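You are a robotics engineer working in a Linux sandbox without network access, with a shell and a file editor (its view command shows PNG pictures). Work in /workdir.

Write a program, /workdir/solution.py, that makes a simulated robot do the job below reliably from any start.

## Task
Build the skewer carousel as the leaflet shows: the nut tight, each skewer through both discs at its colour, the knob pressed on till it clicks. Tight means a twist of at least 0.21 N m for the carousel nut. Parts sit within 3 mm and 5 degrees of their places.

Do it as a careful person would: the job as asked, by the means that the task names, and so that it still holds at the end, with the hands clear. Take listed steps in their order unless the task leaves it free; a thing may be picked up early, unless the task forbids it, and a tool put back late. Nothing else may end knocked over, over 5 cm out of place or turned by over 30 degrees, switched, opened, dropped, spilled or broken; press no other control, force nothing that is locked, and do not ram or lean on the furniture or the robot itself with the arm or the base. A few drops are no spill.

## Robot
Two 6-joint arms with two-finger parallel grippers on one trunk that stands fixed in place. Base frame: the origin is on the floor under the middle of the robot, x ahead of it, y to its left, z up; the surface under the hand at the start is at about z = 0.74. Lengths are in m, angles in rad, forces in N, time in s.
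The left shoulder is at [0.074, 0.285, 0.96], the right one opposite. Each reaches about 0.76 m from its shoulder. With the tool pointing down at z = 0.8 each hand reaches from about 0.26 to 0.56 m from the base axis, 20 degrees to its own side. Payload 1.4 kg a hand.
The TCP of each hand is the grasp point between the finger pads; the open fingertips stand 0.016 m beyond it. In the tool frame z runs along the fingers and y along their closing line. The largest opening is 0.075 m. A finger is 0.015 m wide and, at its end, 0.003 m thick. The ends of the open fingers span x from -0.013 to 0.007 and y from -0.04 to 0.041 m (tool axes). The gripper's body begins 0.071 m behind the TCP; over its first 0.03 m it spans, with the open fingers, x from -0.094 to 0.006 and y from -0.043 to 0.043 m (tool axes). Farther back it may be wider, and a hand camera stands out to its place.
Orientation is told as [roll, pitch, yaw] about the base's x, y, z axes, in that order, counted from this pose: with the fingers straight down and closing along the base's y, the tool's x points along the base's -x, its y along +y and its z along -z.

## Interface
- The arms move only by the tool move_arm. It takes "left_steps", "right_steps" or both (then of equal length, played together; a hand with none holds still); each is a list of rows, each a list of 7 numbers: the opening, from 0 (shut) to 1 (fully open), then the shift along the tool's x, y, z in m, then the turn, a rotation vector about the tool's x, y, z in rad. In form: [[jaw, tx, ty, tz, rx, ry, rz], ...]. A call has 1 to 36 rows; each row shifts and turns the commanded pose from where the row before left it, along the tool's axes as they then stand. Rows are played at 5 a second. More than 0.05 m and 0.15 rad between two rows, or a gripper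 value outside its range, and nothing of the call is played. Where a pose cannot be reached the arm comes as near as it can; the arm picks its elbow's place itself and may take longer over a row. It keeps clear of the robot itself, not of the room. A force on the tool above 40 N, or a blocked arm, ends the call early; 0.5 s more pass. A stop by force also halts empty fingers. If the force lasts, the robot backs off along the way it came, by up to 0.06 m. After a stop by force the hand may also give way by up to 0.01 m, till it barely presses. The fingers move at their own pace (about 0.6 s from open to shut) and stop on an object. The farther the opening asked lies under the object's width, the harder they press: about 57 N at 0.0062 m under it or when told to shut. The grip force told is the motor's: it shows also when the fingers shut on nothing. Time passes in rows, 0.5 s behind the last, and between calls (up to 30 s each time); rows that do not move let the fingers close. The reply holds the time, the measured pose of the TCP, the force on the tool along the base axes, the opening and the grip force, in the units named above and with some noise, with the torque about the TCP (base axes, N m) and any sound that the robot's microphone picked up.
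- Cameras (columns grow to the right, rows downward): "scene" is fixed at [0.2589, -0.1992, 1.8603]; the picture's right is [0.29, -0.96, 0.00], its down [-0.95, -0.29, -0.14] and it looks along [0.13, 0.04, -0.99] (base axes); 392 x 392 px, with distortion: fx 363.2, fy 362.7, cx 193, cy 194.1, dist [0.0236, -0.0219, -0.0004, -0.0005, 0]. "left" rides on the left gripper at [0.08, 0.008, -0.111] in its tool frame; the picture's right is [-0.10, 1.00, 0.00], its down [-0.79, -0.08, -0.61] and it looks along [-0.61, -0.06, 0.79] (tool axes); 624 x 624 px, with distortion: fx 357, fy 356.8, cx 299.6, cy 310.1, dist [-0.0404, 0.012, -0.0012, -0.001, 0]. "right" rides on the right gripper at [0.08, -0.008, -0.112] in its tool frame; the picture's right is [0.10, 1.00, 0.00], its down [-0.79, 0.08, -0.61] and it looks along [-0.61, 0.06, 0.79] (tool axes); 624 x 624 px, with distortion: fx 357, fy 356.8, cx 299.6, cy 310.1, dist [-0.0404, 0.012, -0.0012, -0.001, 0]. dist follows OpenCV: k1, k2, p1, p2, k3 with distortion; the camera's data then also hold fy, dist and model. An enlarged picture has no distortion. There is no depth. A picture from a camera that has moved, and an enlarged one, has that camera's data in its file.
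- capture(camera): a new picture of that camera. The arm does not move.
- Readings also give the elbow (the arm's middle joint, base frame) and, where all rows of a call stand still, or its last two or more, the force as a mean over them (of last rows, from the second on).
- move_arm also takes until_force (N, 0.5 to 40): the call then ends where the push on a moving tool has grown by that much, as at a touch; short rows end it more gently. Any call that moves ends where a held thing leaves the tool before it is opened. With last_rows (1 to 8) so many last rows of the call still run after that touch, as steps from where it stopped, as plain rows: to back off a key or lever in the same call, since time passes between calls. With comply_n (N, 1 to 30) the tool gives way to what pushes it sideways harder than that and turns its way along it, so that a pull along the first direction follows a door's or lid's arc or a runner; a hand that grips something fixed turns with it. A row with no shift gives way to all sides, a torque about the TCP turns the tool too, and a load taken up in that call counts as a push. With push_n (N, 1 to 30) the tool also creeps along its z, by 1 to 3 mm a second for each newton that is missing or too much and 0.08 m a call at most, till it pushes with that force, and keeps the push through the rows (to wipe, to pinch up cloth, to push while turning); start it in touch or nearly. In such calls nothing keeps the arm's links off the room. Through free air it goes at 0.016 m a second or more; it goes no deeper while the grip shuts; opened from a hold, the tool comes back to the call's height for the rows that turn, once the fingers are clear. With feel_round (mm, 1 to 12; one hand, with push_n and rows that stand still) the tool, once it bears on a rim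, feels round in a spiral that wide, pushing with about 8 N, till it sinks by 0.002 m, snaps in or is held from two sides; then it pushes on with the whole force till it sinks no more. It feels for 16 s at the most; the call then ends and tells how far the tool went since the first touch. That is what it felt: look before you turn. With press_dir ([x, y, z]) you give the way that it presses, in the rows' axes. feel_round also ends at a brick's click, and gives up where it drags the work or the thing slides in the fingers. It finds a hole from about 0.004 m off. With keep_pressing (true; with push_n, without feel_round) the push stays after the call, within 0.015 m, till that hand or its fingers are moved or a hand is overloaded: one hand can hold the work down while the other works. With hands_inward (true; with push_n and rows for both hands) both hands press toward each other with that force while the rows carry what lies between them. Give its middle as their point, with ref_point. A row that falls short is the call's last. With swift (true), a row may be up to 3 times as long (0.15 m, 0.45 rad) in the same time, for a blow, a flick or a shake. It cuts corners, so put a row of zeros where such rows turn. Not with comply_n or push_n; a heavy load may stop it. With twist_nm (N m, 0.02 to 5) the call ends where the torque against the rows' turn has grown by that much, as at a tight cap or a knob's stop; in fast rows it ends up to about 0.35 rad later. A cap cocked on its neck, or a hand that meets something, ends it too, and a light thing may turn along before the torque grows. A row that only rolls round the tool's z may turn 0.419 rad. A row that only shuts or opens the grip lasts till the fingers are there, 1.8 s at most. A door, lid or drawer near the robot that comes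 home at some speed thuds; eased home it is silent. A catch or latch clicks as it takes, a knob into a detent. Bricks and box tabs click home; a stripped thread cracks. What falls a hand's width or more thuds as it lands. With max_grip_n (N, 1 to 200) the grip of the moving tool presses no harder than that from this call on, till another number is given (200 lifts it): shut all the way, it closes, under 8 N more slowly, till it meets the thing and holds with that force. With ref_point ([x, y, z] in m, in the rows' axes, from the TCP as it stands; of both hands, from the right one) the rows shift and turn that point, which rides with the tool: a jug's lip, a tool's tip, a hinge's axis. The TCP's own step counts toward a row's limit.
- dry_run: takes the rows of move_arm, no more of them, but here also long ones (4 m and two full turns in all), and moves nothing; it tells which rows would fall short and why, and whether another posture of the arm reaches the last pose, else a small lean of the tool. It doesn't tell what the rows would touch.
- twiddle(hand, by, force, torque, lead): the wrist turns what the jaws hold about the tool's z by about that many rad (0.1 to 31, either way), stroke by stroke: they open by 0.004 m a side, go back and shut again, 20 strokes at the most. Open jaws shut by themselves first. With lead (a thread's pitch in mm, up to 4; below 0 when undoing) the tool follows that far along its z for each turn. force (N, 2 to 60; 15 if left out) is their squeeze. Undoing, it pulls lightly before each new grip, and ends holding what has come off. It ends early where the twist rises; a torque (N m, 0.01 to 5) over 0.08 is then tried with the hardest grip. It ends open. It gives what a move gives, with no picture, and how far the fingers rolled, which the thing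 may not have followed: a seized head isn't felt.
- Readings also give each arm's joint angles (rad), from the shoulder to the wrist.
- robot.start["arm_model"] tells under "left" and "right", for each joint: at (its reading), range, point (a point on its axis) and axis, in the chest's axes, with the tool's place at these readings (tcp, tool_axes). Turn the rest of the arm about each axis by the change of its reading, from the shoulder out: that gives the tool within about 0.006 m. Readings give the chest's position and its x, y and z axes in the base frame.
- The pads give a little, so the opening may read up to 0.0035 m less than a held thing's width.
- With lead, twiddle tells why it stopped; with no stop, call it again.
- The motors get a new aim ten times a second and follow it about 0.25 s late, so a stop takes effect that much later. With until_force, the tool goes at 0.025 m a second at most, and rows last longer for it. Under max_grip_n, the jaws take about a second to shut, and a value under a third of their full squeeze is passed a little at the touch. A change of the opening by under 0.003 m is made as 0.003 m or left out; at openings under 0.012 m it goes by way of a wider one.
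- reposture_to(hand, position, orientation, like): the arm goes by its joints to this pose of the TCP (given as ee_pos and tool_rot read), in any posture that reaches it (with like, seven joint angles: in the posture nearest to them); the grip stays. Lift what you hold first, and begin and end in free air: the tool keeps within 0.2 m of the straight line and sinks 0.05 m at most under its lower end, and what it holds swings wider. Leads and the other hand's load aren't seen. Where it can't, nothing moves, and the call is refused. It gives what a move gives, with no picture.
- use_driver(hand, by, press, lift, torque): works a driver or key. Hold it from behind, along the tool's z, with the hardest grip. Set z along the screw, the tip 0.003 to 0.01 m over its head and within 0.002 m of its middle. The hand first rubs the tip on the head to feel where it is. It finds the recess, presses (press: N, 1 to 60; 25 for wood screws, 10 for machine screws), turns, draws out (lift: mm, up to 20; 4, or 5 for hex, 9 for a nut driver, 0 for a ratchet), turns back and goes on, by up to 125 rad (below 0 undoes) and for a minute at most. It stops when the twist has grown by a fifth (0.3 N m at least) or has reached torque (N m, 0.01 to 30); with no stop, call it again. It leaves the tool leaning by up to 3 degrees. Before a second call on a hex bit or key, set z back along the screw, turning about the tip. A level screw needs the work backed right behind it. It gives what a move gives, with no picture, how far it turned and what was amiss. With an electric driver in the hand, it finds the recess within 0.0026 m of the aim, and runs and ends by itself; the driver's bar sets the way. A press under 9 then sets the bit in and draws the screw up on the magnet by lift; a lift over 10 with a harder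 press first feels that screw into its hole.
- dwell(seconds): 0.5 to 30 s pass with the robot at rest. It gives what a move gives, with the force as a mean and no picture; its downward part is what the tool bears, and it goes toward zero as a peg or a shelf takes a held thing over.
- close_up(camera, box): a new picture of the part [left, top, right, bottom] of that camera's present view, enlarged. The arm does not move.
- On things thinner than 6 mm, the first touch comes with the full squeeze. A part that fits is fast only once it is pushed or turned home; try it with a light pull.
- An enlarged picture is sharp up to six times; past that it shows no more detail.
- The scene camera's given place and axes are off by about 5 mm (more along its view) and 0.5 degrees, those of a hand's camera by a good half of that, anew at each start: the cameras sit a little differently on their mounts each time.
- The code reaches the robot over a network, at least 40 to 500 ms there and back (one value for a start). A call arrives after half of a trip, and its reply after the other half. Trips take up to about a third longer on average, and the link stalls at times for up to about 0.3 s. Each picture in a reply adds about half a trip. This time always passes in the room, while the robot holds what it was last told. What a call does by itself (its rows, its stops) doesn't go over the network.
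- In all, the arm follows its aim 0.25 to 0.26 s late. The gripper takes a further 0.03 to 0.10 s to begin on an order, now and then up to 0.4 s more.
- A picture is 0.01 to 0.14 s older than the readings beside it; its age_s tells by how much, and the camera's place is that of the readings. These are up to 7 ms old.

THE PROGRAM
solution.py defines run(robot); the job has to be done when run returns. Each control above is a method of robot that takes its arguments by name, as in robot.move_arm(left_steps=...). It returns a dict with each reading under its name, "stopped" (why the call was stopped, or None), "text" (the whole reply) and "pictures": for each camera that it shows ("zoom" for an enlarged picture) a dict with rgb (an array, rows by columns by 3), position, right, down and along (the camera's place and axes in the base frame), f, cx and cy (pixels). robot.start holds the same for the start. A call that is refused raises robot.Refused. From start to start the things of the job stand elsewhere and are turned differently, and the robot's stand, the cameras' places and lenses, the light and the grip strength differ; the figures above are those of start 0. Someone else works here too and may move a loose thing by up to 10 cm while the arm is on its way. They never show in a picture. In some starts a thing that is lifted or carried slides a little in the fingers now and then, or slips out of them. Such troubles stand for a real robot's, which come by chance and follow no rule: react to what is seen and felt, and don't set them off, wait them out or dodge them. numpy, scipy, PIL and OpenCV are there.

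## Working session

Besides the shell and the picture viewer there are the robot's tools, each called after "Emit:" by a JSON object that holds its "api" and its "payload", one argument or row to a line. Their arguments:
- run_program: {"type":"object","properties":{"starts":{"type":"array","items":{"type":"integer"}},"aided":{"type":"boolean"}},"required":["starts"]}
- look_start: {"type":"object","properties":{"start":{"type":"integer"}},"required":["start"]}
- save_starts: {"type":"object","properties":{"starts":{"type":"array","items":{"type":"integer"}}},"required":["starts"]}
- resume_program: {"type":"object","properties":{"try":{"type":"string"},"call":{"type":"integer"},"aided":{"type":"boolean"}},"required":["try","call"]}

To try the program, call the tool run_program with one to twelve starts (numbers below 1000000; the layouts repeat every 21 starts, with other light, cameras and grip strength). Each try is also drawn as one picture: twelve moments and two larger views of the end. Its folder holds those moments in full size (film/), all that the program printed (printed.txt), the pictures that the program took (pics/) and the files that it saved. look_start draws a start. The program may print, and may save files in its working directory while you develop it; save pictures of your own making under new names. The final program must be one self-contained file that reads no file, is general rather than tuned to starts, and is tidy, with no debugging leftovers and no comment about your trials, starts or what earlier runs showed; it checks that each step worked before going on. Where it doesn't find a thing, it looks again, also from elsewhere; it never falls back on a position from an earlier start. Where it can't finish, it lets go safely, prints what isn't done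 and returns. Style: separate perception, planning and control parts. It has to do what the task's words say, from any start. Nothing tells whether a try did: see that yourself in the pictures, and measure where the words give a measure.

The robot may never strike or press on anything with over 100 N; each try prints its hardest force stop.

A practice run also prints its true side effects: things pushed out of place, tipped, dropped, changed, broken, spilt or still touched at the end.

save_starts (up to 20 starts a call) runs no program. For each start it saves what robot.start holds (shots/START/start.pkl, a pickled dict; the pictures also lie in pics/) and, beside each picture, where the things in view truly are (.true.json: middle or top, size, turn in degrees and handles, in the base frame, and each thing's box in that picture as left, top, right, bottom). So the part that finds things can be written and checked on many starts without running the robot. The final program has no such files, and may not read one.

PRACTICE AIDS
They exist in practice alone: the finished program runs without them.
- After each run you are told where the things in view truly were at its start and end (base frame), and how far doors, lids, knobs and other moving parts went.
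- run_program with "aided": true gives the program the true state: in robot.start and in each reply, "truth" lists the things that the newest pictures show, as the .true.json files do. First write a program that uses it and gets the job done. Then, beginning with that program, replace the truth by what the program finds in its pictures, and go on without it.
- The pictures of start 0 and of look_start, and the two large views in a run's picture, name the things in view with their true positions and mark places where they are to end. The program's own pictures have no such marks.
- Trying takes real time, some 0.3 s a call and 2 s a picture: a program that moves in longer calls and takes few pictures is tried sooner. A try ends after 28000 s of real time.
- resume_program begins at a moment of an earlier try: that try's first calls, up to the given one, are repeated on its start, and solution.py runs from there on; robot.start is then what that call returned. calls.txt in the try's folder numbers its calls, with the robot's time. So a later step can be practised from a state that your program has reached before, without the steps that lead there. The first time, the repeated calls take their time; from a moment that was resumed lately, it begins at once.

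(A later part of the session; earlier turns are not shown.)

```bash
cd /workdir; cat src/i_hand.py src/g_eyes.py
```

```text
# ======================================================================================
# Control: one hand
# ======================================================================================

class Trouble(Exception):
    """A step did not go as planned."""


class Hand:
    """Moves one arm to true poses, allowing for what its readings miss.

    command: the joint angles that the robot aims at. sure: whether these are known; a stop shifts them.
    """

    PLAY = 0.0025

    def __init__(self, robot, side, world):
        self.robot, self.side = robot, side
        self.calibration, self.planner = world.calibrations[side], Planner(world, side)
        self.linkage = self.calibration.linkage
        self.reply, self.sense = robot.start, np.zeros(6)
        self.command, self.sure = self.read_joints, True
        self.opening = min(self.reading('finger_gap'), FULL_OPENING)
        self.load = self.hold = self.partner = None
        self.heard = ''

    def reading(self, name):
        return self.reply[self.side + '_' + name]

    @property
    def read_joints(self):
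        return self.linkage.joints(read_pose(self.reply, self.side))

    @property
    def joints(self):
        q = self.read_joints
        return q + self.calibration.correction(q, self.sense)

    @property
    def pose(self):
        return self.linkage.tool(self.joints)

    @property
    def camera(self):
        return self.pose @ self.calibration.lens

    def solids(self):
        load = [] if self.load is None else [(self.load, self.pose @ self.hold)]
        return arm_solids(self.linkage, self.joints, self.reading('finger_gap')) + load

    def grips(self, part):
        return -3.5 * MM < self.reading('finger_gap') - 2 * part.band[0] < 1.5 * MM

    def send(self, commands, **options):
        """Plays commanded joint angles as rows; tells why the robot stopped, if it did."""
        jaw = float(np.clip(self.opening / FULL_OPENING, 0, 1))
        dense, last = [], self.command
        for q in commands:
            d = difference(*self.linkage.tool(np.array([last, q])))
            dense += list(np.linspace(last, q, 2 + int(max(norm(d[:3]) / 0.045, norm(d[3:]) / 0.14)))[1:])
            last = q
        for first in range(0, len(dense), 36):
            path = np.array([self.command] + dense[first:first + 36])
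            poses, before = self.linkage.tool(path), self.read_joints
            rows = [[jaw, *difference(a, b).tolist()] for a, b in zip(poses, poses[1:])]
            self.reply = self.robot.move_arm(**{self.side + '_steps': rows}, **options)
            self.heard += str(self.reply.get('heard') or '')
            stopped = self.reply['stopped'] or ('out of reach' if 'hand out of reach' in self.reply['text'] else None)
            passed = [] if stopped else list(path[1:-1] + before - path[0])
            for step in np.diff([before] + passed + [self.read_joints], axis=0):
                self.sense = np.clip(self.sense + step / self.PLAY, -1, 1)
            self.command = self.read_joints if stopped else path[-1]
            if stopped:
                self.sure = False
                return stopped
        return None

    def reassure(self):
        """Tells the robot anew what to aim at, so that a long move ends where it should."""
        T = self.linkage.tool(self.command)
        angles = Rotation.from_matrix(T[:3, :3] @ FINGERS_DOWN).as_euler('xyz')
        try:
            self.reply = self.robot.reposture_to(hand=self.side, position=T[:3, 3].tolist(), orientation=angles.tolist(),
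                                                 like=self.reading('joint angles'))
            self.sure = not self.reply['stopped']
        except self.robot.Refused:
            print('REPOSTURE REFUSED', sys.exc_info()[1])  # DEBUG
            self.sure = False

    def follow(self, path, keep=True, **options):
        """Moves along true joint angles. With keep, the present lead of the command over the arm stays."""
        lead, sense, last, commands = self.command - self.read_joints, self.sense, self.joints, []
        for k, q in enumerate(path):
            sense, last = np.clip(sense + (q - last) / self.PLAY, -1, 1), q
            share = 1 if keep else 1 - (k + 1) / len(path)
            commands.append(q - self.calibration.correction(q, sense) + share * lead)
        return self.send(commands, **options)

    def slide(self, goal, step=0.012, **options):
        """Moves the tool along a straight line; tells why the robot stopped, if it did."""
        start = self.pose
        d = difference(start, goal)
        count = 1 + int(max(norm(d[:3]) / step, norm(d[3:]) / 0.08))
        path = self.linkage.joints(np.array([blend(start, goal, (k + 1) / count) for k in range(count)]))
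        if self.linkage.margin(path).min() < -0.03:
            raise Trouble('out of reach')
        return self.follow(path, **options)

    def glide(self, goal, **options):
        """A slide through free air."""
        stopped = self.slide(goal, **options)
        if stopped:
            raise Trouble(stopped)

    def sink(self, goal, force, step=4 * MM):
        """Slides to the goal or until something holds out against that force; tells how far it stays short.
        The joints' own friction can stop it too, so it goes on as long as that gets it on."""
        way = unit(apply(goal, PAD) - apply(self.pose, PAD))

        def short():
            return (apply(goal, PAD) - apply(self.pose, PAD)) @ way

        for k in range(7):
            before = short()
            stopped = self.slide(goal, step, until_force=force + 2 * min(k, 2))
            trace(self, 'sink', goal)  # DEBUG
            if stopped and 'as was asked' not in stopped:
                raise Trouble(stopped)
            if -way @ self.reading('ft_force') > force + 2:
                self.relax()
                break
            if short() < 1.5 * MM or (k and before - short() < 1.2 * MM):
                break
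        return short()

    def rest(self):
        if gap(self.pose, self.planner.rest()) > 0.03:
            self.travel(self.planner.rest(), alone=False)

    def travel(self, goal, alone=True):
        """Goes to a pose by a free route; with alone, the other hand first gets out of the way."""
        if alone:
            self.partner.rest()
        if not self.sure:
            self.reassure()
        q = self.linkage.joints(goal)
        load = None if self.load is None else apply(self.hold, self.load.points)
        opening = max(self.opening, self.reading('finger_gap'))
        planner = self.planner.beside(self.partner.solids())
        way = planner.route(self.joints, q, opening, load) if self.linkage.margin(q) > 0 else None
        if way is None:
            raise Trouble('no free route')
        path = []
        for a, b in zip(way, way[1:]):
            share = np.linspace(0, 1, 1 + len(self.planner.leg(a, b, 0.035 if load is None else 0.025)))[1:, None]
            path += list(a + (b - a) * (share + share ** 2 * (3 - 2 * share)) / 2)
        stopped = self.follow(path, keep=False)
        trace(self, 'travel', goal)  # DEBUG
        if stopped or gap(self.pose, goal) > 0.02:
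            self.command, self.sure = self.read_joints, False
            raise Trouble(stopped or 'the arm fell short')

    def settle(self, goal, point=PAD, within=0.8 * MM, tries=4):
        """Corrects the pose until a point of the tool frame is where the goal has it."""
        for k in range(tries):
            now = self.pose
            if norm(apply(now, point) - apply(goal, point)) < within and norm(difference(now, goal)[3:]) < 0.01:
                return
            self.glide(blend(now, goal, 0.7 if k else 1.0))

    def set_jaws(self, opening, **options):
        self.opening = opening
        self.send([self.command] * 2, **options)

    def relax(self):
        """Lets the command go to where the arm is, so that nothing is pushed."""
        self.send([self.read_joints])

    def let_go(self, opening):
        self.relax()
        self.set_jaws(opening)
        self.load = None


# ======================================================================================
# Perception: looking at things with the hands' cameras
# ======================================================================================

class Eyes:
    """Takes pictures and keeps the map up to date from them."""

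    SEEN, CONFIRMED = 0.42, 0.35

    def __init__(self, robot, world):
        self.robot, self.world = robot, world

    def picture(self, hand, points=None, slack=0.0):
        """An enlarged picture of these points (base frame), or of the camera's whole view."""
        view = hand.calibration.view
        low, high = np.zeros(2), view.size
        if points is not None:
            X = apply(inverse(hand.camera), points)
            pixels = view.project(np.vstack([X + aside for aside in ring(slack, 0, 4)]))
            low, high = np.clip([pixels.min(0), pixels.max(0)], 0, view.size)
            width = np.clip((high - low).max() + 16, view.size[0] / 6, view.size.min())
            low = np.clip((low + high - width) / 2, 0, view.size - width)
            high = low + width
        reply = self.robot.close_up(camera=hand.side, box=[int(v) for v in (*low, *high)])
        picture = Picture(reply['pictures']['zoom'])
        picture.truth = reply.get('truth', [])  # DEBUG
        picture.side, picture.sense, picture.opening = hand.side, hand.sense, hand.reading('finger_gap')
        picture.q = hand.linkage.joints(picture.camera @ inverse(hand.calibration.mount))
        picture.load = [] if hand.load is None else [(hand.load.shape, hand.hold)]
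        picture.partner = hand.partner.solids()
        return picture

    def glance(self, hand):
        """A picture of the camera's whole view, with the hand and its load masked."""
        picture = self.picture(hand)
        covers = [block.corners for block in hand_blocks(picture.opening)]
        covers += [] if hand.load is None else [apply(hand.hold, hand.load.points)]
        for corners in covers:
            pixels = picture.project(apply(inverse(hand.calibration.lens), corners)).clip(-3000, 3000)
            cv2.fillConvexPoly(picture.clear, cv2.convexHull(np.int32(pixels)), 0)
        picture.clear = cv2.erode(picture.clear, np.ones((17, 17)), borderType=cv2.BORDER_CONSTANT, borderValue=0)
        return picture

    def camera(self, picture):
        return self.world.calibrations[picture.side].camera(picture.q, picture.sense)[0]

    def screens(self, picture, shape, T, skip=None):
        """What may stand between the camera and a shape at pose T (camera frame)."""
        tool, back = inverse(self.world.calibrations[picture.side].lens), inverse(self.camera(picture))
        found = [(block, tool) for block in hand_blocks(picture.opening)]
        found += [(load, tool @ hold) for load, hold in picture.load if load is not shape]
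        sight = apply(T, UP * shape.height / 2)
        for body, P in self.world.bodies(skip) + picture.partner:
            if isinstance(body, Block):
                found += [(body, back @ P)] * bool(apply(P, body.corners)[:, 2].max() > BOARD + 0.01)
                continue
            middle = apply(back @ P, body.middle)
            nearest = sight * np.clip(middle @ sight / (sight @ sight), 0, 1)
            if norm(middle - nearest) < sum(math.hypot(s.radius, s.height / 2) for s in (shape, body.shape)):
                found.append((body.shape, back @ P))
        return found

    def fits(self, pictures, shape, poses, slack, information, skip=None, tries=3):
        """Fits of a shape near these poses (base frame), best first."""
        guesses = inverse(self.camera(pictures[0])) @ np.array(poses)
        return search_shape(pictures, shape, guesses, slack, information,
                            self.screens(pictures[0], shape, guesses[0], skip), tries)

    def share(self, picture, material, X):
        """How much of these points (camera frame) has the material's hue."""
        sample = self.world.calibrations[picture.side].view.tones(1.0).reshape(-1, 3)[::7]
        return materials(picture.tones_at(X), sample)[material].mean()

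    def check_fingers(self, hand):
        """Finds where the camera sits from the hand's own fingers."""
        shape = finger_shape(hand.reading('finger_gap'))
        picture = self.picture(hand, apply(hand.pose, np.vstack(shape.lines)))
        fit = search_shape([picture], shape, [inverse(hand.calibration.lens)], 8 * MM, spread(4 * MM, 0.4 * DEG))[0]
        if fit.score > self.SEEN:
            self.world.learn_seat(hand.side, fit)
            self.world.solve()

    def note(self, thing, picture, fit):
        thing.sightings.append(Sighting(picture, fit, thing.shape))
        self.world.solve()

    def pictures_of(self, hand, part, T, slack, detail):
        pictures = [self.picture(hand, apply(T, part.points), slack)]
        return pictures + ([self.picture(hand, apply(T, detail), slack / 2)] if len(detail) else [])

    def look(self, hand, thing, slack=6 * MM, detail=()):
        """Looks at a thing, and closer at the points of detail; tells whether it is where the map has it."""
        pictures = self.pictures_of(hand, thing.part, thing.T, slack, detail)
        fit = self.fits(pictures, thing.shape, [thing.T], slack, spread(10 * MM, 3 * DEG, 5 * DEG), thing, 2)[0]
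        debug(self, pictures, thing.shape, fit, 'look ' + thing.part.name)  # DEBUG
        if fit.score > self.CONFIRMED:
            self.note(thing, pictures[0], fit)
        return fit.score > self.CONFIRMED

    def look_at_load(self, hand):
        """Finds how the held part sits in the fingers; tells whether it was seen."""
        part, lens = hand.load, hand.calibration.lens

        def swivels(T, degrees):
            return [inverse(lens) @ pose(rot_y(a * DEG), PAD) @ pose(p=-PAD) @ lens @ T for a in degrees]

        guess = inverse(lens) @ hand.hold
        pictures = self.pictures_of(hand, part, hand.pose @ hand.hold, 5 * MM, part.detail)
        screens = self.screens(pictures[0], part.shape, guess)
        at_pads = carry(inverse(hand.hold) @ pose(p=PAD))
        firm = at_pads.T @ np.diag(np.array([1.2 * MM, 0.6 * MM, 1.2 * MM, DEG, 2 * DEG, DEG]) ** -2) @ at_pads
        fit = fit_shape(pictures, part.shape, guess, firm, screens, (20, 12, 6, 3))
        slid = search_shape(pictures, part.shape, swivels(guess, (0, 4, -4, 9, -9, 16, -16, 25, -25)), 10 * MM,
                            firm / 5, screens, 4)[0]
        fit = slid if slid.score > fit.score + 0.06 else fit
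        if part.point is not None:
            starts = swivels(fit.T, np.arange(-7, 7.1, 0.5))
            scores = [fit_shape(pictures[1:], part.point, T, spread(0.6 * MM, 0.3 * DEG), screens, (8, 4)).score
                      for T in starts]
            if max(scores) > 0.3:
                fit = fit_shape(pictures, part.shape, starts[np.argmax(scores)], firm, screens, (6, 3))
            print('   tip %.2f at %.1f' % (max(scores), np.argmax(scores) / 2 - 7))  # DEBUG
        debug(self, pictures, part.shape, fit, ('slid ' if fit is slid else 'load ') + part.name, difference(hand.hold, lens @ fit.T))  # DEBUG
        if fit.score > self.CONFIRMED:
            hand.hold = lens @ fit.T
        return fit.score > self.CONFIRMED

    def look_at_rider(self, hand, foot, part, place, rise):
        """The pose on the foot of a part that should be at a place or up to rise above it; None if unseen."""
        T, shape = self.world.as_seen(foot) @ place, part.shown
        points = part.points[part.points[:, 2] > shape.height - 0.065]
        picture = self.picture(hand, np.vstack([apply(P, points) for P in (T, shift(z=rise) @ T)]), 3 * MM)
        T = inverse(self.camera(picture)) @ T
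        screens = [s for s in self.screens(picture, shape, T @ shift(z=rise / 2)) if s[0] is not part.shape]
        information = spread([0.7 * MM, 0.7 * MM, 3 * MM], DEG, 3 * DEG)
        fit = max((fit_shape([picture], shape, T @ shift(z=z), information, screens, (16, 10, 6, 3))
                   for z in np.arange(0, rise + MM, 2.5 * MM)), key=lambda f: f.merit)
        debug(self, [picture], shape, fit, 'rider ' + part.name, difference(T, fit.T))  # DEBUG
        return place @ inverse(T) @ fit.T if fit.score > self.CONFIRMED else None

    def recognise(self, picture, thing, poses, slack):
        """Fits of a thing's round edges near any of these poses, best first and no two alike."""
        tilt = 4 * DEG if len(poses) == 1 else 12 * DEG
        found = []
        for fit in self.fits([picture], thing.shape.plain(), poses, slack, spread(10 * MM, tilt), thing,
                             min(24, 1 + len(poses))):
            if all(gap(fit.T, other.T) > 4 * MM or fit.T[:3, 2] @ other.T[:3, 2] < 0.99 for other in found):
                found.append(fit)
        return found

    def turned(self, thing, views):
        """Fits of the thing's whole shape, given (picture, fit of its round edges) for some views."""
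        shape, marks = thing.shape, thing.shape.marks()
        views = [(picture, fit.T, self.screens(picture, shape, fit.T, thing)) for picture, fit in views]

        def match(yaw):
            return sum(fit_shape([picture], marks, T @ pose(rot_z(yaw)), spread(0.3 * MM, 0.3 * DEG, 1.5 * DEG),
                                 screens, (5,)).score for picture, T, screens in views)

        def redness(yaw):
            rings = ring(HOLE_CIRCLE + 7 * MM, 4.4 * MM + (BLACK_DISC.seat if thing.part is FOOT else 0), 4)
            return sum(self.share(picture, 'red', apply(T @ pose(rot_z(yaw)), rings)) for picture, T, _ in views)

        yaw = max(np.arange(-45, 45, 3) * DEG, key=match) if thing.part.square else 0.0
        if any(part is BLACK_DISC for part, _ in thing.bodies()):
            yaw = max((yaw, wrap(yaw + QUARTER / 2, QUARTER)), key=redness)
        return [fit_shape([picture], shape, T @ pose(rot_z(yaw)), spread(10 * MM, 3 * DEG), screens, (6, 4, 3))
                for picture, T, screens in views]

    def believable(self, thing, views):
        """Whether the fits show a thing of the right hue that rests on something and is not yet in the map."""
        part = thing.part
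        poses = [self.camera(picture) @ fit.T for picture, fit in views]
        lowest = np.mean([apply(T, part.points)[:, 2].min() for T in poses])
        hue = 1.0 if part.material in ('black', 'steel') else np.mean(
            [self.share(picture, part.material, apply(fit.T, part.flesh)) for picture, fit in views])
        print('   believe low %.0f hue %.2f apart %.1f %.1f' % ((lowest - TABLE) / MM, hue, gap(*poses) / MM, math.acos(min(1, poses[0][:3, 2] @ poses[1][:3, 2])) / DEG))  # DEBUG
        return (min(fit.score for _, fit in views) > self.SEEN and hue > 0.4 and -0.015 < lowest - TABLE < 0.035
                and self.world.distance(apply(poses[0], part.core), fixtures=False) > 2 * MM)
```

```bash
cd /workdir; cat src/d_parts.py src/e_map.py
```

```text
# ======================================================================================
# The things of the job (millimetres; origin under the middle, square holes along x and y)
# ======================================================================================

TABLE = 0.74
BOARD = TABLE + 8 * MM
HOLE_CIRCLE = 56 * MM
QUARTER = math.pi / 2


class Part:
    """rings: (inner radius, outer radius, bottom, top) of what it is made of. band: radius, bottom and top
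    of the wall that the fingers take. seat: its height on the foot. detail: bottom and top of a slender
    stretch that is worth a picture of its own. turns: the poses in which it looks and fits the same.
    shown: as much of its shape as can be counted on to show where it stands. point: its sharp end alone."""

    def __init__(self, name, material, shape, rings, band, seat=0.0, detail=(), reversible=False):
        self.name, self.material, self.shape, self.seat = name, material, shape, seat * MM
        self.shown, self.point = shape, None
        self.rings, self.band = np.array(rings) * MM, np.array(band) * MM
        self.square, self.flat = bool(shape.lines or shape.bar), shape.radius > 0.05
        self.middle = np.array([0, 0, shape.height / 2])
        self.points = np.vstack([ring(r, z, 4 + int(400 * r)) for inner, outer, low, high in self.rings
                                 for r in np.arange(outer, inner + 0.1 * outer, -0.025)
                                 for z in np.linspace(low, high, 2 + int((high - low) / 0.015))])
        _, radius, bottom, top = max(self.rings, key=lambda row: row[1])
        self.core = UP * (bottom + top) / 2
        self.flesh = np.vstack([ring(0.6 * radius, bottom + share * (top - bottom), 8) for share in (0.25, 0.75)])
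        self.detail = np.array([p for z in detail for p in ring(12 * MM, z * MM, 4)])
        flips = [np.eye(4)] + [pose(rot_x(math.pi), 2 * self.middle)] * reversible
        self.turns = np.array([pose(rot_z(a * DEG)) @ flip for flip in flips
                               for a in range(0, 360, 90 if self.square else 15)])

    def distance(self, points):
        """Distance of points, given in the part's frame, from its surface."""
        rho, z = np.hypot(points[..., 0], points[..., 1]), points[..., 2]
        return np.min([corner_distance(np.maximum(rho - outer, inner - rho if inner else -1),
                                       np.maximum(z - top, bottom - z))
                       for inner, outer, bottom, top in self.rings], 0)


def box(xs, ys, zs):
    return Block(list(itertools.product(xs, ys, zs)))


def slab(length, width, height):
    return box((-length / 2, length / 2), (-width / 2, width / 2), (0, height))


def corner_distance(a, b):
    return np.hypot(np.maximum(a, 0), np.maximum(b, 0)) + np.minimum(np.maximum(a, b), 0)


def square(z, half=7.0):
    corners = [(half, half, z), (-half, half, z), (-half, -half, z), (half, -half, z)]
    return [(corners[i], corners[i - 1]) for i in range(4)]


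def eight_holes(z, radius):
    return [(x, y, z, radius) for x, y, _ in ring(HOLE_CIRCLE / MM, 0, 8)]


def sleeve(name, material, radius, height, seat):
    shape = Shape([(0, 0, ''), (radius, 0, 'es'), (radius, height, 'e'), (0, height, '')],
                  square(height) + square(0))
    return Part(name, material, shape, [(0, radius, 0, height)], (radius, 0, height), seat, reversible=True)


def disc(name, material, spots, seat):
    shape = Shape([(0, 0, ''), (70, 0, 'e'), (70, 4, 'e'), (16, 4, 'es'), (16, 20, 'e'), (0, 20, '')],
                  square(20), spots)
    return Part(name, material, shape, [(0, 70, 0, 4), (0, 16, 0, 20)], (16, 4, 20), seat)


def skewer(colour):
    head = [(2, 99.6, ''), (6.6, 99.6, 'e'), (7.5, 100.5, 'cs'), (7.5, 120.2, 'c'), (5.7, 122, 'e'), (0, 122, '')]
    part = Part(colour + ' skewer', colour, Shape([(0, 0, ''), (0.9, 0, 'es'), (2, 5.7, 's')] + head),
                [(0, 2, 0, 100), (0, 7.5, 100, 122)], (7.5, 100, 122), 32.4, detail=(-8, 16))
    part.shown = Shape([(0, 0, ''), (2, 0, ''), (2, 75, 's')] + head)
    part.point = Shape([(0, 0, ''), (0.9, 0, 'es'), (2, 5.7, 's'), (2, 8, ''), (0, 8, '')], rough=0.17)
    return part


FOOT = Part('foot', 'black',
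            Shape([(0, 0, ''), (94, 0, 'e'), (94, 8, 'e'), (90, 12, 'c'), (6.4, 12, ''), (6.4, 153.2, ''),
                   (3.8, 160, 's'), (3.8, 188.3, ''), (2.9, 189.8, 'e'), (0, 189.8, '')],
                  bar=[(6.75, 12), (6.75, 153.2), (4.1, 159.9)]),
            [(0, 94, 0, 12), (0, 8.5, 0, 158), (0, 4, 0, 190)], (6.75, 8, 153), detail=(135, 192))
PAN = Part('drip pan', 'steel',
           Shape([(0, 0, ''), (71, 0, 'es'), (79.5, 14, ''), (83, 14, 'e'), (83, 16, 'e'), (77.8, 16, 'e'),
                  (69, 3, 'e'), (16, 3, 'es'), (16, 20, 'e'), (0, 20, '')], square(20)),
           [(0, 72, 0, 3), (70, 83, 0, 16), (0, 16, 0, 20)], (16, 3, 20), 12)
SHORT_SPACER = sleeve('short spacer', 'black', 15, 16, 32)
SILVER_DISC = disc('silver disc', 'steel', eight_holes(4, 4.25), 48)
LONG_SPACER = sleeve('long spacer', 'steel', 14, 60, 68)
BLACK_DISC = disc('black disc', 'black', eight_holes(4.4, 3.0) + eight_holes(4.4, 11.6), 128)
COLLAR = sleeve('brass collar', 'brass', 18, 14, 148)
NUT = Part('nut', 'brass',
           Shape([(0, 0, ''), (9, 0, 'es'), (9, 3, ''), (14.1, 4.4, 'c'), (14.9, 5.2, 'cs'), (14.9, 13.8, 'c'),
                  (14.1, 15, 'e'), (0, 15, '')], spots=[(0, 0, 15, 4.33), (0, 0, 0, 4.33)], rough=0.45),
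           [(0, 9, 0, 4), (0, 15, 4, 15)], (15, 2, 15), 162)
KNOB = Part('knob', 'black',
            Shape([(0, 0, ''), (9.6, 0, 'es'), (9.6, 7.2, 'es'), (15.35, 10, 'cs'), (16, 11, 'cs'), (16, 21, 'cs'),
                   (14.5, 23.3, 'cs'), (11.7, 24, 'c'), (0, 24, '')], spots=[(0, 0, 0, 4.3)]),
            [(0, 9.6, 0, 10), (0, 16, 10, 24)], (16, 9, 23), 181)
SKEWERS = RED_SKEWER, GREEN_SKEWER = skewer('red'), skewer('green')
STACK = [PAN, SHORT_SPACER, SILVER_DISC, LONG_SPACER, BLACK_DISC, COLLAR]
LOOK_ALIKES = [(SHORT_SPACER, KNOB), (COLLAR, NUT)]
KIT = [PAN, SILVER_DISC, BLACK_DISC, *4 * SKEWERS, LONG_SPACER, SHORT_SPACER, KNOB, COLLAR, NUT]
STUD_TOP, BAR_TOP, THREAD_TOP, PITCH = FOOT.shape.height, 154 * MM, 169 * MM, 1.25 * MM
UPPER_HOLES, LOWER_HOLES = BLACK_DISC.seat + 4.4 * MM, SILVER_DISC.seat + 4 * MM
RACK_WIDTH, RACK_HEIGHT, RACK_END = 44 * MM, 42 * MM, 32 * MM


# ======================================================================================
# The hand's own shape (millimetres, tool frame)
# ======================================================================================

FULL_OPENING = 0.075
PAD = np.array([2.0, 0.0, 11.0]) * MM
FINGER_SECTIONS = np.array([(16, -7, 2.3), (-11.5, -25.2, 7.1), (-40, -44, 19), (-62, -58, 24)])
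FINGER_EDGE = 6.5
GRIPPER_BODY = box((-0.096, 0.008), (-0.045, 0.045), (-0.058, -0.101))
WRIST_AND_CAMERA = [box((-0.08, -0.008), (-0.036, 0.036), (-0.1, -0.2)),
                    box((-0.01, 0.106), (-0.026, 0.026), (-0.103, -0.14))]


def finger_shape(opening):
    """The edges of the fingers that the hand's camera sees."""
    g, x, lines = opening / 2 / MM, FINGER_EDGE, []
    for s in (1, -1):
        outer = [(x, s * (g + t), z) for z, _, t in FINGER_SECTIONS[:3]]
        inner = [(x, s * g, 16)] + [(back, s * g, z) for z, back, _ in FINGER_SECTIONS[:3:2]]
        lines += [(inner[0], outer[0]), *zip(outer, outer[1:]), *zip(inner, inner[1:])]
    shape = Shape([(0, 0, ''), (0.01, 0, '')], lines)
    shape.radius = 0.02
    return shape


def hand_blocks(opening):
    """The fingers and the gripper's body as solids."""
    g = opening / 2 / MM
    fingers = [[(x, s * y, z + 0.5) for z, back, t in FINGER_SECTIONS for x in (FINGER_EDGE + 0.5, back - 1)
                for y in (g - 0.2, g + t + 0.5)] for s in (1, -1)]
    return [Block(np.array(corners) * MM) for corners in fingers] + [GRIPPER_BODY]


def arm_solids(linkage, q, opening):
    """Hand and forearm as (solid, pose)."""
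    T, joints, _ = linkage.frames(q)
    corners = np.array(list(itertools.product((-0.035, 0.035), repeat=3)))
    links = [Block(np.vstack([a + corners, b + corners]) - T[:3, 3]) for a, b in zip(joints[2:4], joints[3:5])]
    return [(block, T) for block in hand_blocks(opening) + WRIST_AND_CAMERA] + [(link, pose(p=T[:3, 3])) for link in links]


def hand_balls(opening):
    """Centres and radii of balls that fill the hand; those of the fingertips come first."""
    g, balls = opening / 2 / MM, []
    for z in (14.9, 10, 5, 0, -6, -13, -21, -30, -40, -52, -62):
        back, t = (np.interp(-z, -FINGER_SECTIONS[:, 0], FINGER_SECTIONS[:, i]) for i in (1, 2))
        r = min(t / 2, 7)
        for x in np.linspace(FINGER_EDGE - r, back + r, 2 + int((FINGER_EDGE - back) / (4 + 1.2 * r))):
            balls += [(x, s * y, z, r) for s in (1, -1) for y in {g + r, g + t - r}]
    balls += [(x, y, z, 8) for x in np.linspace(-87, -1, 7) for y in np.linspace(-36, 36, 6) for z in (-78, -96)]
    balls += [(-44, 0, z, 33) for z in (-115, -140)] + [(x, 0, -123, 12) for x in range(0, 80, 14)]
    balls += [(88, y, -121, 18) for y in (-8, 8)]
    balls = np.array(balls) * MM
    return balls[:, :3], balls[:, 3]


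# ======================================================================================
# Perception: the map of things, and the errors of the arms, estimated together
# ======================================================================================

def read_pose(reply, side):
    return pose(Rotation.from_euler('xyz', reply[side + '_tool_rot']).as_matrix() @ FINGERS_DOWN,
                reply[side + '_ee_pos'])


class Calibration:
    """What the readings of one arm miss: offset, sag and play of each joint, and the camera's seat."""

    SIGMAS = np.repeat([1.5 * DEG, 0.04, 0.12 * DEG, 3 * MM, 0.5 * DEG], [6, 6, 6, 3, 3])
    HAND_MIDDLE = (-0.04, 0, -0.1)

    def __init__(self, start, side):
        self.linkage = Linkage(start, side)
        self.view = Picture(start['pictures'][side])
        self.mount = inverse(read_pose(start, side)) @ self.view.camera
        self.errors = np.zeros(24)

    @property
    def lens(self):
        """The camera's pose in the tool frame."""
        return self.mount @ twist(self.errors[18:])

    def terms(self, q, sense):
        T, points, axes = self.linkage.frames(q)
        lever = (axes * np.cross(apply(T, self.HAND_MIDDLE) - points, -UP)).sum(1)
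        return np.hstack([np.eye(6), np.diag(lever), np.diag(sense)])

    def correction(self, q, sense):
        """What to add to the joints' readings; sense tells which way each joint last moved."""
        return self.terms(q, sense) @ self.errors[:18]

    def camera(self, q, sense):
        """The camera's pose, and how each error moves it (in its own axes)."""
        terms = self.terms(q, sense)
        T, points, axes = self.linkage.frames(q + terms @ self.errors[:18])
        C = T @ self.lens
        rates = np.c_[np.cross(axes, C[:3, 3] - points) @ C[:3, :3], axes @ C[:3, :3]].T
        return C, np.c_[rates @ terms, np.eye(6)]


class Thing:
    """A part at a pose. level: the height it is known to stand upright on. riders: parts set on it."""

    def __init__(self, part, T=np.eye(4), level=None):
        self.part, self.shape, self.T, self.level = part, part.shown, T, level
        self.sightings, self.riders = [], []
        self.memory = T, spread(0.1, 1.0)

    def bodies(self):
        return [(self.part, self.T)] + [(part, self.T @ T) for part, T in self.riders]

    def set_riders(self, riders):
        """Once the square bar is covered, the black disc's holes show how the whole is turned."""
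        self.riders, self.shape = riders, copy.copy(self.part.shown)
        self.shape.covers = [(part.shape, T) for part, T in riders if part in SKEWERS]
        for part, T in riders:
            if part not in SKEWERS:
                self.shape = self.shape.topped(part.shape, T[2, 3], part is BLACK_DISC is not riders[-1][0])

    def priors(self):
        if self.level is None:
            return [self.memory]
        standing = upright([*self.T[:2, 3], self.level], yaw_of(self.T))
        return [self.memory, (standing, spread([1e3, 1e3, 0.3 * MM], 0.15 * DEG, 1e3))]


class Sighting:
    """A thing's fitted pose in a picture of a hand's camera."""

    def __init__(self, picture, fit, shape):
        self.side, self.q, self.sense, self.T = picture.side, picture.q, picture.sense, fit.T
        ray = np.r_[inverse(fit.T)[:3, 3], 0, 0, 0]
        size = max(shape.radius, shape.height / 2)
        self.covariance = fit.covariance + np.outer(ray, ray) * (0.08 * MM / size) ** 2


class Map:
    """Least squares over the errors of both arms (24 each) and the pose of each thing.

    fixtures: the boards and the rack, as (solid, pose). floor: the height under which something may be
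    that has not been found yet. traces: where each part that has left the map was last.
    """

    COLUMNS = {'left': slice(0, 24), 'right': slice(24, 48)}
    JOINT_NOISE = 0.08 * DEG

    def __init__(self, start):
        self.calibrations = {side: Calibration(start, side) for side in self.COLUMNS}
        self.things, self.fixtures, self.floor, self.traces = [], [], TABLE, {}
        self.known = np.diag(np.tile(Calibration.SIGMAS, 2) ** -2.0)
        self.known_pull = np.zeros(48)

    @property
    def errors(self):
        return np.concatenate([c.errors for c in self.calibrations.values()])

    def bodies(self, skip=None, fixtures=True):
        return self.fixtures * fixtures + [body for thing in self.things if thing is not skip for body in thing.bodies()]

    def distance(self, points, fixtures=True, skip=None):
        """Distance of points from the nearest thing or fixture."""
        distances = [body.distance(apply(inverse(T), points)) for body, T in self.bodies(skip, fixtures)]
        return np.min(distances + [np.ones(np.shape(points)[:-1])], 0)

    def compare(self, thing, sighting):
        """Miss of the sighting, its rates of change, and the share of it that the arm's model can't tell."""
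        camera, rates = self.calibrations[sighting.side].camera(sighting.q, sighting.sense)
        expected = inverse(camera) @ thing.T
        rates = carry(expected) @ rates
        J = np.c_[np.zeros((6, 48)), np.eye(6)]
        J[:, self.COLUMNS[sighting.side]] = -rates
        noise = rates[:, :6] @ rates[:, :6].T * self.JOINT_NOISE ** 2
        return difference(sighting.T, expected), J, noise + np.linalg.inv(spread(0.3 * MM, 0.1 * DEG))

    def equations(self, thing):
        """The thing's normal equations for the arms' errors alone, and how its pose follows from them."""
        H, g = np.zeros((54, 54)), np.zeros(54)
        for anchor, information in thing.priors():
            H[48:, 48:] += information
            g[48:] += information @ difference(anchor, thing.T)
        for sighting in thing.sightings:
            miss, J, noise = self.compare(thing, sighting)
            W = np.linalg.inv(noise + sighting.covariance)
            W /= 1 + miss @ W @ miss / 30
            H += J.T @ W @ J
            g += J.T @ W @ miss
        follow = np.linalg.solve(H[48:, 48:], np.c_[H[48:, :48], g[48:]])
        reduced = np.c_[H[:48, :48], g[:48]] - H[:48, 48:] @ follow
        return reduced[:, :48], reduced[:, 48], follow

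    def solve(self, rounds=3):
        things = [t for t in self.things if t.sightings]
        for _ in range(rounds):
            blocks = [self.equations(t) for t in things]
            H = self.known + sum(b[0] for b in blocks)
            step = -np.linalg.solve(H, self.known @ self.errors - self.known_pull + sum(b[1] for b in blocks))
            for side, columns in self.COLUMNS.items():
                self.calibrations[side].errors += step[columns]
            for thing, (_, _, follow) in zip(things, blocks):
                thing.T = thing.T @ twist(-follow @ np.r_[step, 1])

    def learn_seat(self, side, fit):
        """Takes in where the camera saw its own fingers."""
        lens = self.calibrations[side].lens
        J = np.zeros((6, 48))
        J[:, self.COLUMNS[side]][:, 18:] = -carry(inverse(lens))
        W = np.linalg.inv(fit.covariance + np.linalg.inv(spread(0.4 * MM, 1.0 * DEG)))
        self.known += J.T @ W @ J
        self.known_pull += J.T @ W @ (J @ self.errors - difference(fit.T, inverse(lens)))

    def loosen(self, thing, T=None, shift_sigma=0.1, turn_sigma=1.0):
        """The thing may have moved: its sightings stay only as what they tell about the arms."""
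        H, g, _ = self.equations(thing)
        self.known += H
        self.known_pull += H @ self.errors - g
        thing.T = thing.T if T is None else T
        thing.sightings, thing.memory = [], (thing.T, spread(shift_sigma, turn_sigma))

    def remove(self, thing):
        self.loosen(thing)
        self.things.remove(thing)
        self.traces[thing.part] = thing.T[:3, 3]

    def as_seen(self, thing):
        """The thing's pose with the arm's momentary error put on it, for a move from where it was last seen."""
        sighting = thing.sightings[-1]
        miss, _, noise = self.compare(thing, sighting)
        return thing.T @ twist(-noise @ np.linalg.solve(noise + sighting.covariance, miss))
```

```bash
cd /workdir; cat src/j_scout.py src/a_geometry.py; cat dev/x_wig.py
```

```text
# ======================================================================================
# Control: moving the cameras to find things
# ======================================================================================

class Scout:
    """Finds the missing things of the job and enters them in the map."""

    ROUNDS, HINTS_TRIED = 3, 4
    BEARINGS = [(-32, 32), (45, -10), (-45, 10)]

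    def __init__(self, world, eyes, hands, foot):
        self.world, self.eyes, self.hands, self.foot = world, eyes, hands, foot
        self.missing, self.glances, self.views, self.in_vain, self.rounds = [], [], None, [], 0

    def take_stock(self):
        lacking = list(KIT)
        for part in ([thing.part for thing in self.world.things] + [part for part, _ in self.foot.riders]
                     + [hand.load for hand in self.hands]):
            if part in lacking:
                lacking.remove(part)
        self.missing = [self.foot] * (self.foot not in self.world.things) + [Thing(part) for part in lacking]

    def face(self, target, bearing, hands=None, distance=0.21):
        """Brings the camera that suits best before a point, and returns its hand."""
        choices = [(*hand.planner.viewpoint(target, bearing, hand.reading('finger_gap'), distance), hand)
                   for hand in hands or [hand for hand in self.hands if hand.load is None]]
        T, _, hand = min(choices, key=lambda c: c[1] + 10 * norm(target - c[2].linkage.base))
        if T is None:
            raise Trouble('no viewpoint')
        hand.travel(T)
        return hand

    def look_around(self):
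        self.glances, self.views = [], None
        for hand in sorted(self.hands, key=lambda hand: -gap(hand.pose, hand.planner.rest())):
            for T in hand.planner.outlooks(self.rounds):
                hand.travel(T)
                self.glances.append(self.eyes.glance(hand))
        self.rounds += 1

    def look_near(self, place):
        self.glances, self.views, hands = [], None, None
        for bearing in (-30 * DEG, 0, 30 * DEG):
            hands = [self.face(np.r_[place[:2], BOARD], bearing, hands, 0.3)]
            self.glances.append(self.eyes.glance(hands[0]))

    def overviews(self):
        if self.views is None:
            self.views = [Overview(picture, self.eyes.camera(picture)) for picture in self.glances]
        return self.views

    def hints(self, thing):
        """Poses at which the thing may be, and their ranks; a foot that carries things shows by the topmost flat one."""
        top, level = thing.part, TABLE if thing.part is FOOT else BOARD - 2 * MM
        for rider, T in thing.riders:
            top, level = (rider, TABLE + T[2, 3]) if rider.flat else (top, level)
        poses, ranks = likely_places(top, self.overviews(), level)
        if thing.part is FOOT:
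            poses[:, :3, :3], poses[:, 2, 3] = rot_z(yaw_of(thing.T)), TABLE
        if thing.part in self.world.traces:
            ranks = ranks + 0.25 * (norm((poses[:, :3, 3] - self.world.traces[thing.part])[:, :2], axis=1) < 0.15)
        return poses, ranks

    def examine(self, kin, hint, bearings):
        """Looks from two sides at a place. Returns which of the kindred things is there, with its views."""
        part = kin[0].part
        slack = 0.035 if part.flat else 0.012 if part in SKEWERS else 0.018
        distance = 0.19 + 1.1 * part.shape.radius + 0.3 * part.shape.height
        poses = {thing: rest_poses(thing.part, hint) for thing in kin}
        hand = self.face(apply(hint, part.middle), bearings[0] * DEG, distance=distance)
        first = self.eyes.picture(hand, np.vstack([apply(T, part.points) for T in poses[kin[0]]]), slack)
        trials = [(thing, fit) for thing in kin for fit in self.eyes.recognise(first, thing, poses[thing], slack)[:3]]
        debug(self.eyes, [first], *max(((t.shape.plain(), f, 'first ' + t.part.name) for t, f in trials), key=lambda x: x[1].score))  # DEBUG
        trials = [(thing, fit, self.eyes.camera(first) @ fit.T) for thing, fit in trials if fit.score > Eyes.SEEN]
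        if not trials:
            return None, []
        thing, _, T = max(trials, key=lambda trial: trial[1].merit)
        self.face(apply(T, thing.part.middle), bearings[1] * DEG, [hand], distance)
        second = self.eyes.picture(hand, apply(T, thing.part.points), 0.7 * slack)
        keep('examine', part.name, hint, [first, second], self.eyes)  # DEBUG
        pairs = [(thing, fit, self.eyes.recognise(second, thing, [T], 0.7 * slack)[0]) for thing, fit, T in trials]
        thing, *fits = max(pairs, key=lambda pair: pair[1].merit * pair[2].merit)
        print('   pairs', ' | '.join('%s %d %.2f %.2f' % (t.part.name, tilt_of(self.eyes.camera(first) @ a.T) / DEG, a.score, b.score) for t, a, b in pairs))  # DEBUG
        views = list(zip((first, second), fits))
        return (thing, views) if self.eyes.believable(thing, views) else (None, [])

    def enter(self, thing, views):
        fits = self.eyes.turned(thing, views)
        thing.T = self.eyes.camera(views[0][0]) @ fits[0].T
        thing.memory = thing.T, spread(0.1, 1.0)
        self.world.things.append(thing)
        self.missing.remove(thing)
        for (picture, _), fit in zip(views, fits):
            self.eyes.note(thing, picture, fit)
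            debug(self.eyes, [picture], thing.shape, fit, 'found ' + thing.part.name)  # DEBUG

    def study(self, thing):
        """More views of a large thing, which also tell the arms' errors."""
        hand = next(hand for hand in self.hands if hand.side == thing.sightings[-1].side)
        views = [(hand, 0)] + [(hand.partner, a) for a in (0, -32, 32) if thing.part is FOOT]
        for hand, bearing in views:
            self.face(apply(thing.T, thing.part.middle), bearing * DEG, [hand], 0.3 if thing.part is FOOT else 0.22)
            self.eyes.look(hand, thing, 0.035, thing.part.detail if bearing == 0 else ())
        self.views = None

    def search(self, thing):
        """Tries the likeliest places that the latest glances show; one that was tried in vain ranks lower."""
        part = thing.part
        others = [other for pair in LOOK_ALIKES if part in pair for other in pair if other is not part]
        kin = [thing] + [next((t for t in self.missing if t.part is other), Thing(other)) for other in others]
        poses, ranks = self.hints(thing)
        cores = poses[:, :3, :3] @ part.core + poses[:, :3, 3]
        for _ in range(self.HINTS_TRIED):
            free = self.world.distance(cores, fixtures=False) > min(0.6 * part.shape.radius, 10 * MM)
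            if thing not in self.missing or not free.any():
                return
            spots = np.reshape([spot for other, spot in self.in_vain if other is part], (-1, 3))
            tries = (norm(cores[:, None] - spots, axis=2) < 25 * MM).sum(1)
            k = np.where(free, ranks - 0.25 * tries, -np.inf).argmax()
            self.in_vain.append((part, cores[k]))
            found, views = self.examine(kin, poses[k], self.BEARINGS[tries[k] % 3])
            if found in self.missing:
                self.in_vain.pop()
                self.enter(found, views)

    def find(self, wanted):
        """Searches for all that is missing, and again from elsewhere while one of the wanted parts is."""
        self.take_stock()
        try:
            for round_ in range(self.ROUNDS):
                if not any(thing.part in wanted for thing in self.missing):
                    break
                near = round_ != 1 and wanted[0] in self.world.traces
                things = [thing for thing in self.missing if thing.part is wanted[0] or not near]
                for k, thing in enumerate(things):
                    self.world.floor = BOARD + 5 * MM + max([t.shape.height for t in self.missing] + [0.04])
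                    if k == 0:
                        self.look_near(self.world.traces[wanted[0]]) if near else self.look_around()
                    if thing in self.missing:
                        self.search(thing)
                        if thing.part.flat and thing not in self.missing:
                            self.study(thing)
        finally:
            self.world.floor = TABLE
        if not self.world.fixtures:
            racked = [thing for thing in self.world.things if thing.part in SKEWERS and tilt_of(thing.T) < 0.2]
            self.world.fixtures = find_boards(self.overviews()) + ([rack_under(racked)] if len(racked) > 1 else [])
        self.views = None

    def need(self, part):
        """The things of this kind that stand about; searches if the map has none."""
        if not any(thing.part is part for thing in self.world.things):
            self.find([part])
        things = [thing for thing in self.world.things if thing.part is part]
        if not things:
            raise Trouble(f'no {part.name} is to be seen')
        return things
import copy
import itertools
import math

import cv2
import numpy as np
from scipy.sparse.csgraph import dijkstra
from scipy.spatial import ConvexHull
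from scipy.spatial.transform import Rotation

# ======================================================================================
# Geometry: poses are 4 x 4 matrices, lengths are metres, angles are radians
# ======================================================================================

MM = 0.001
DEG = math.pi / 180
UP = np.array([0.0, 0.0, 1.0])
FINGERS_DOWN = np.diag([-1.0, 1.0, -1.0])
norm = np.linalg.norm


def unit(v):
    v = np.asarray(v, float)
    return v / np.maximum(norm(v, axis=-1, keepdims=True), 1e-12)


def turn(vector):
    """Rotation matrix of a rotation vector."""
    return cv2.Rodrigues(np.asarray(vector, float))[0]


def turn_vector(R):
    return Rotation.from_matrix(R).as_rotvec()


def rot_x(a):
    return turn([a, 0, 0])


def rot_y(a):
    return turn([0, a, 0])


def rot_z(a):
    return turn([0, 0, a])


def turn_onto(a, b):
    """The smallest rotation that takes direction a to direction b."""
    axis = np.cross(a, b)
    return turn(unit(axis) * math.atan2(norm(axis), np.dot(a, b)))


def pose(R=np.eye(3), p=(0, 0, 0)):
    T = np.eye(4)
    T[:3, :3], T[:3, 3] = R, p
    return T


def shift(x=0.0, y=0.0, z=0.0):
    return pose(p=(x, y, z))


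def inverse(T):
    return pose(T[:3, :3].T, -T[:3, :3].T @ T[:3, 3])


def apply(T, points):
    return np.asarray(points, float) @ T[:3, :3].T + T[:3, 3]


def twist(d):
    """Pose of a small motion (shift, rotation vector)."""
    return pose(turn(d[3:]), d[:3])


def difference(A, B):
    """Shift and rotation vector that lead from pose A to pose B, in A's axes."""
    D = inverse(A) @ B
    return np.r_[D[:3, 3], turn_vector(D[:3, :3])]


def blend(A, B, share):
    return A @ twist(difference(A, B) * share)


def carry(T):
    """Matrix that tells a small motion of a frame in the axes of a pose T that rides on it."""
    A = np.kron(np.eye(2), T[:3, :3].T)
    A[:3, 3:] = T[:3, :3].T @ np.cross(np.eye(3), T[:3, 3]).T
    return A


def gap(A, B):
    """Distance between the origins of two poses."""
    return norm(A[..., :3, 3] - B[..., :3, 3], axis=-1)


def ring(radius, z, count):
    a = np.arange(count) * 2 * math.pi / count
    return np.stack([radius * np.cos(a), radius * np.sin(a), z + 0 * a], 1)


def wrap(a, period=2 * math.pi):
    return (a + period / 2) % period - period / 2


def heading(v):
    return math.atan2(v[1], v[0])


def tilt_of(T):
    return math.acos(np.clip(T[2, 2], -1, 1))


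def yaw_of(T):
    """Turn about the vertical that is left once the pose's z axis is set upright."""
    return heading((turn_onto(T[:3, 2], UP) @ T[:3, :3])[:, 0])


def upright(p, yaw=0.0):
    return pose(rot_z(yaw), p)


def tool_pose(p, yaw=0.0, lean=0.0):
    """Tool with a level closing line; the fingers lean from straight down toward the heading yaw."""
    return pose(rot_z(yaw) @ rot_y(-lean) @ FINGERS_DOWN, p)
_pg=Handling.pass_gate
def pass_gate(self,hand,place,gate,floor,look):
    if not gate.yaw: return _pg(self,hand,place,gate,floor,look)
    hold=hand.hold; depth=min(14*MM,gate.height-floor)
    def tool(h,yaw=0): return place@upright(h*UP,yaw)@inverse(hand.hold)
    for yaw,dx,dy in [(0,0,0),(2,0,0),(-2,0,0),(0,1.5,0),(0,-1.5,0),(0,0,1.5),(0,0,-1.5),(4,0,0),(-4,0,0),(3,1,1),(-3,-1,-1),(6,0,0),(-6,0,0)]:
        hand.hold=hold@upright([dx*MM,dy*MM,0],yaw*DEG); above=tool(gate.height+5*MM)
        hand.sink(above,10,5*MM); hand.settle(above,hand.hold[:3,3])
        a=hand.sink(tool(gate.height-depth),gate.force,2*MM); b=c=np.nan; F=0
        if a>depth/2:
            h=difference(place,hand.pose@hand.hold)[2]
            poses=[tool(h-min(5,1.5*(k+1))*MM,4*DEG*math.sin(k*math.pi/6)) for k in range(19)]
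            hand.follow(hand.linkage.joints(np.array(poses))); F=np.array(hand.reading('ft_force'))
            b=difference(place,hand.pose@hand.hold)[2]-(gate.height-depth)
            c=hand.sink(tool(gate.height-depth),gate.force,2*MM)
        builtins.print('err',yaw,dx,dy,'straight %.1f wiggle %.1f then %.1f'%(a/MM,b/MM,c/MM),F)
        hand.glide(above)
    raise Stop
Handling.pass_gate=pass_gate
```

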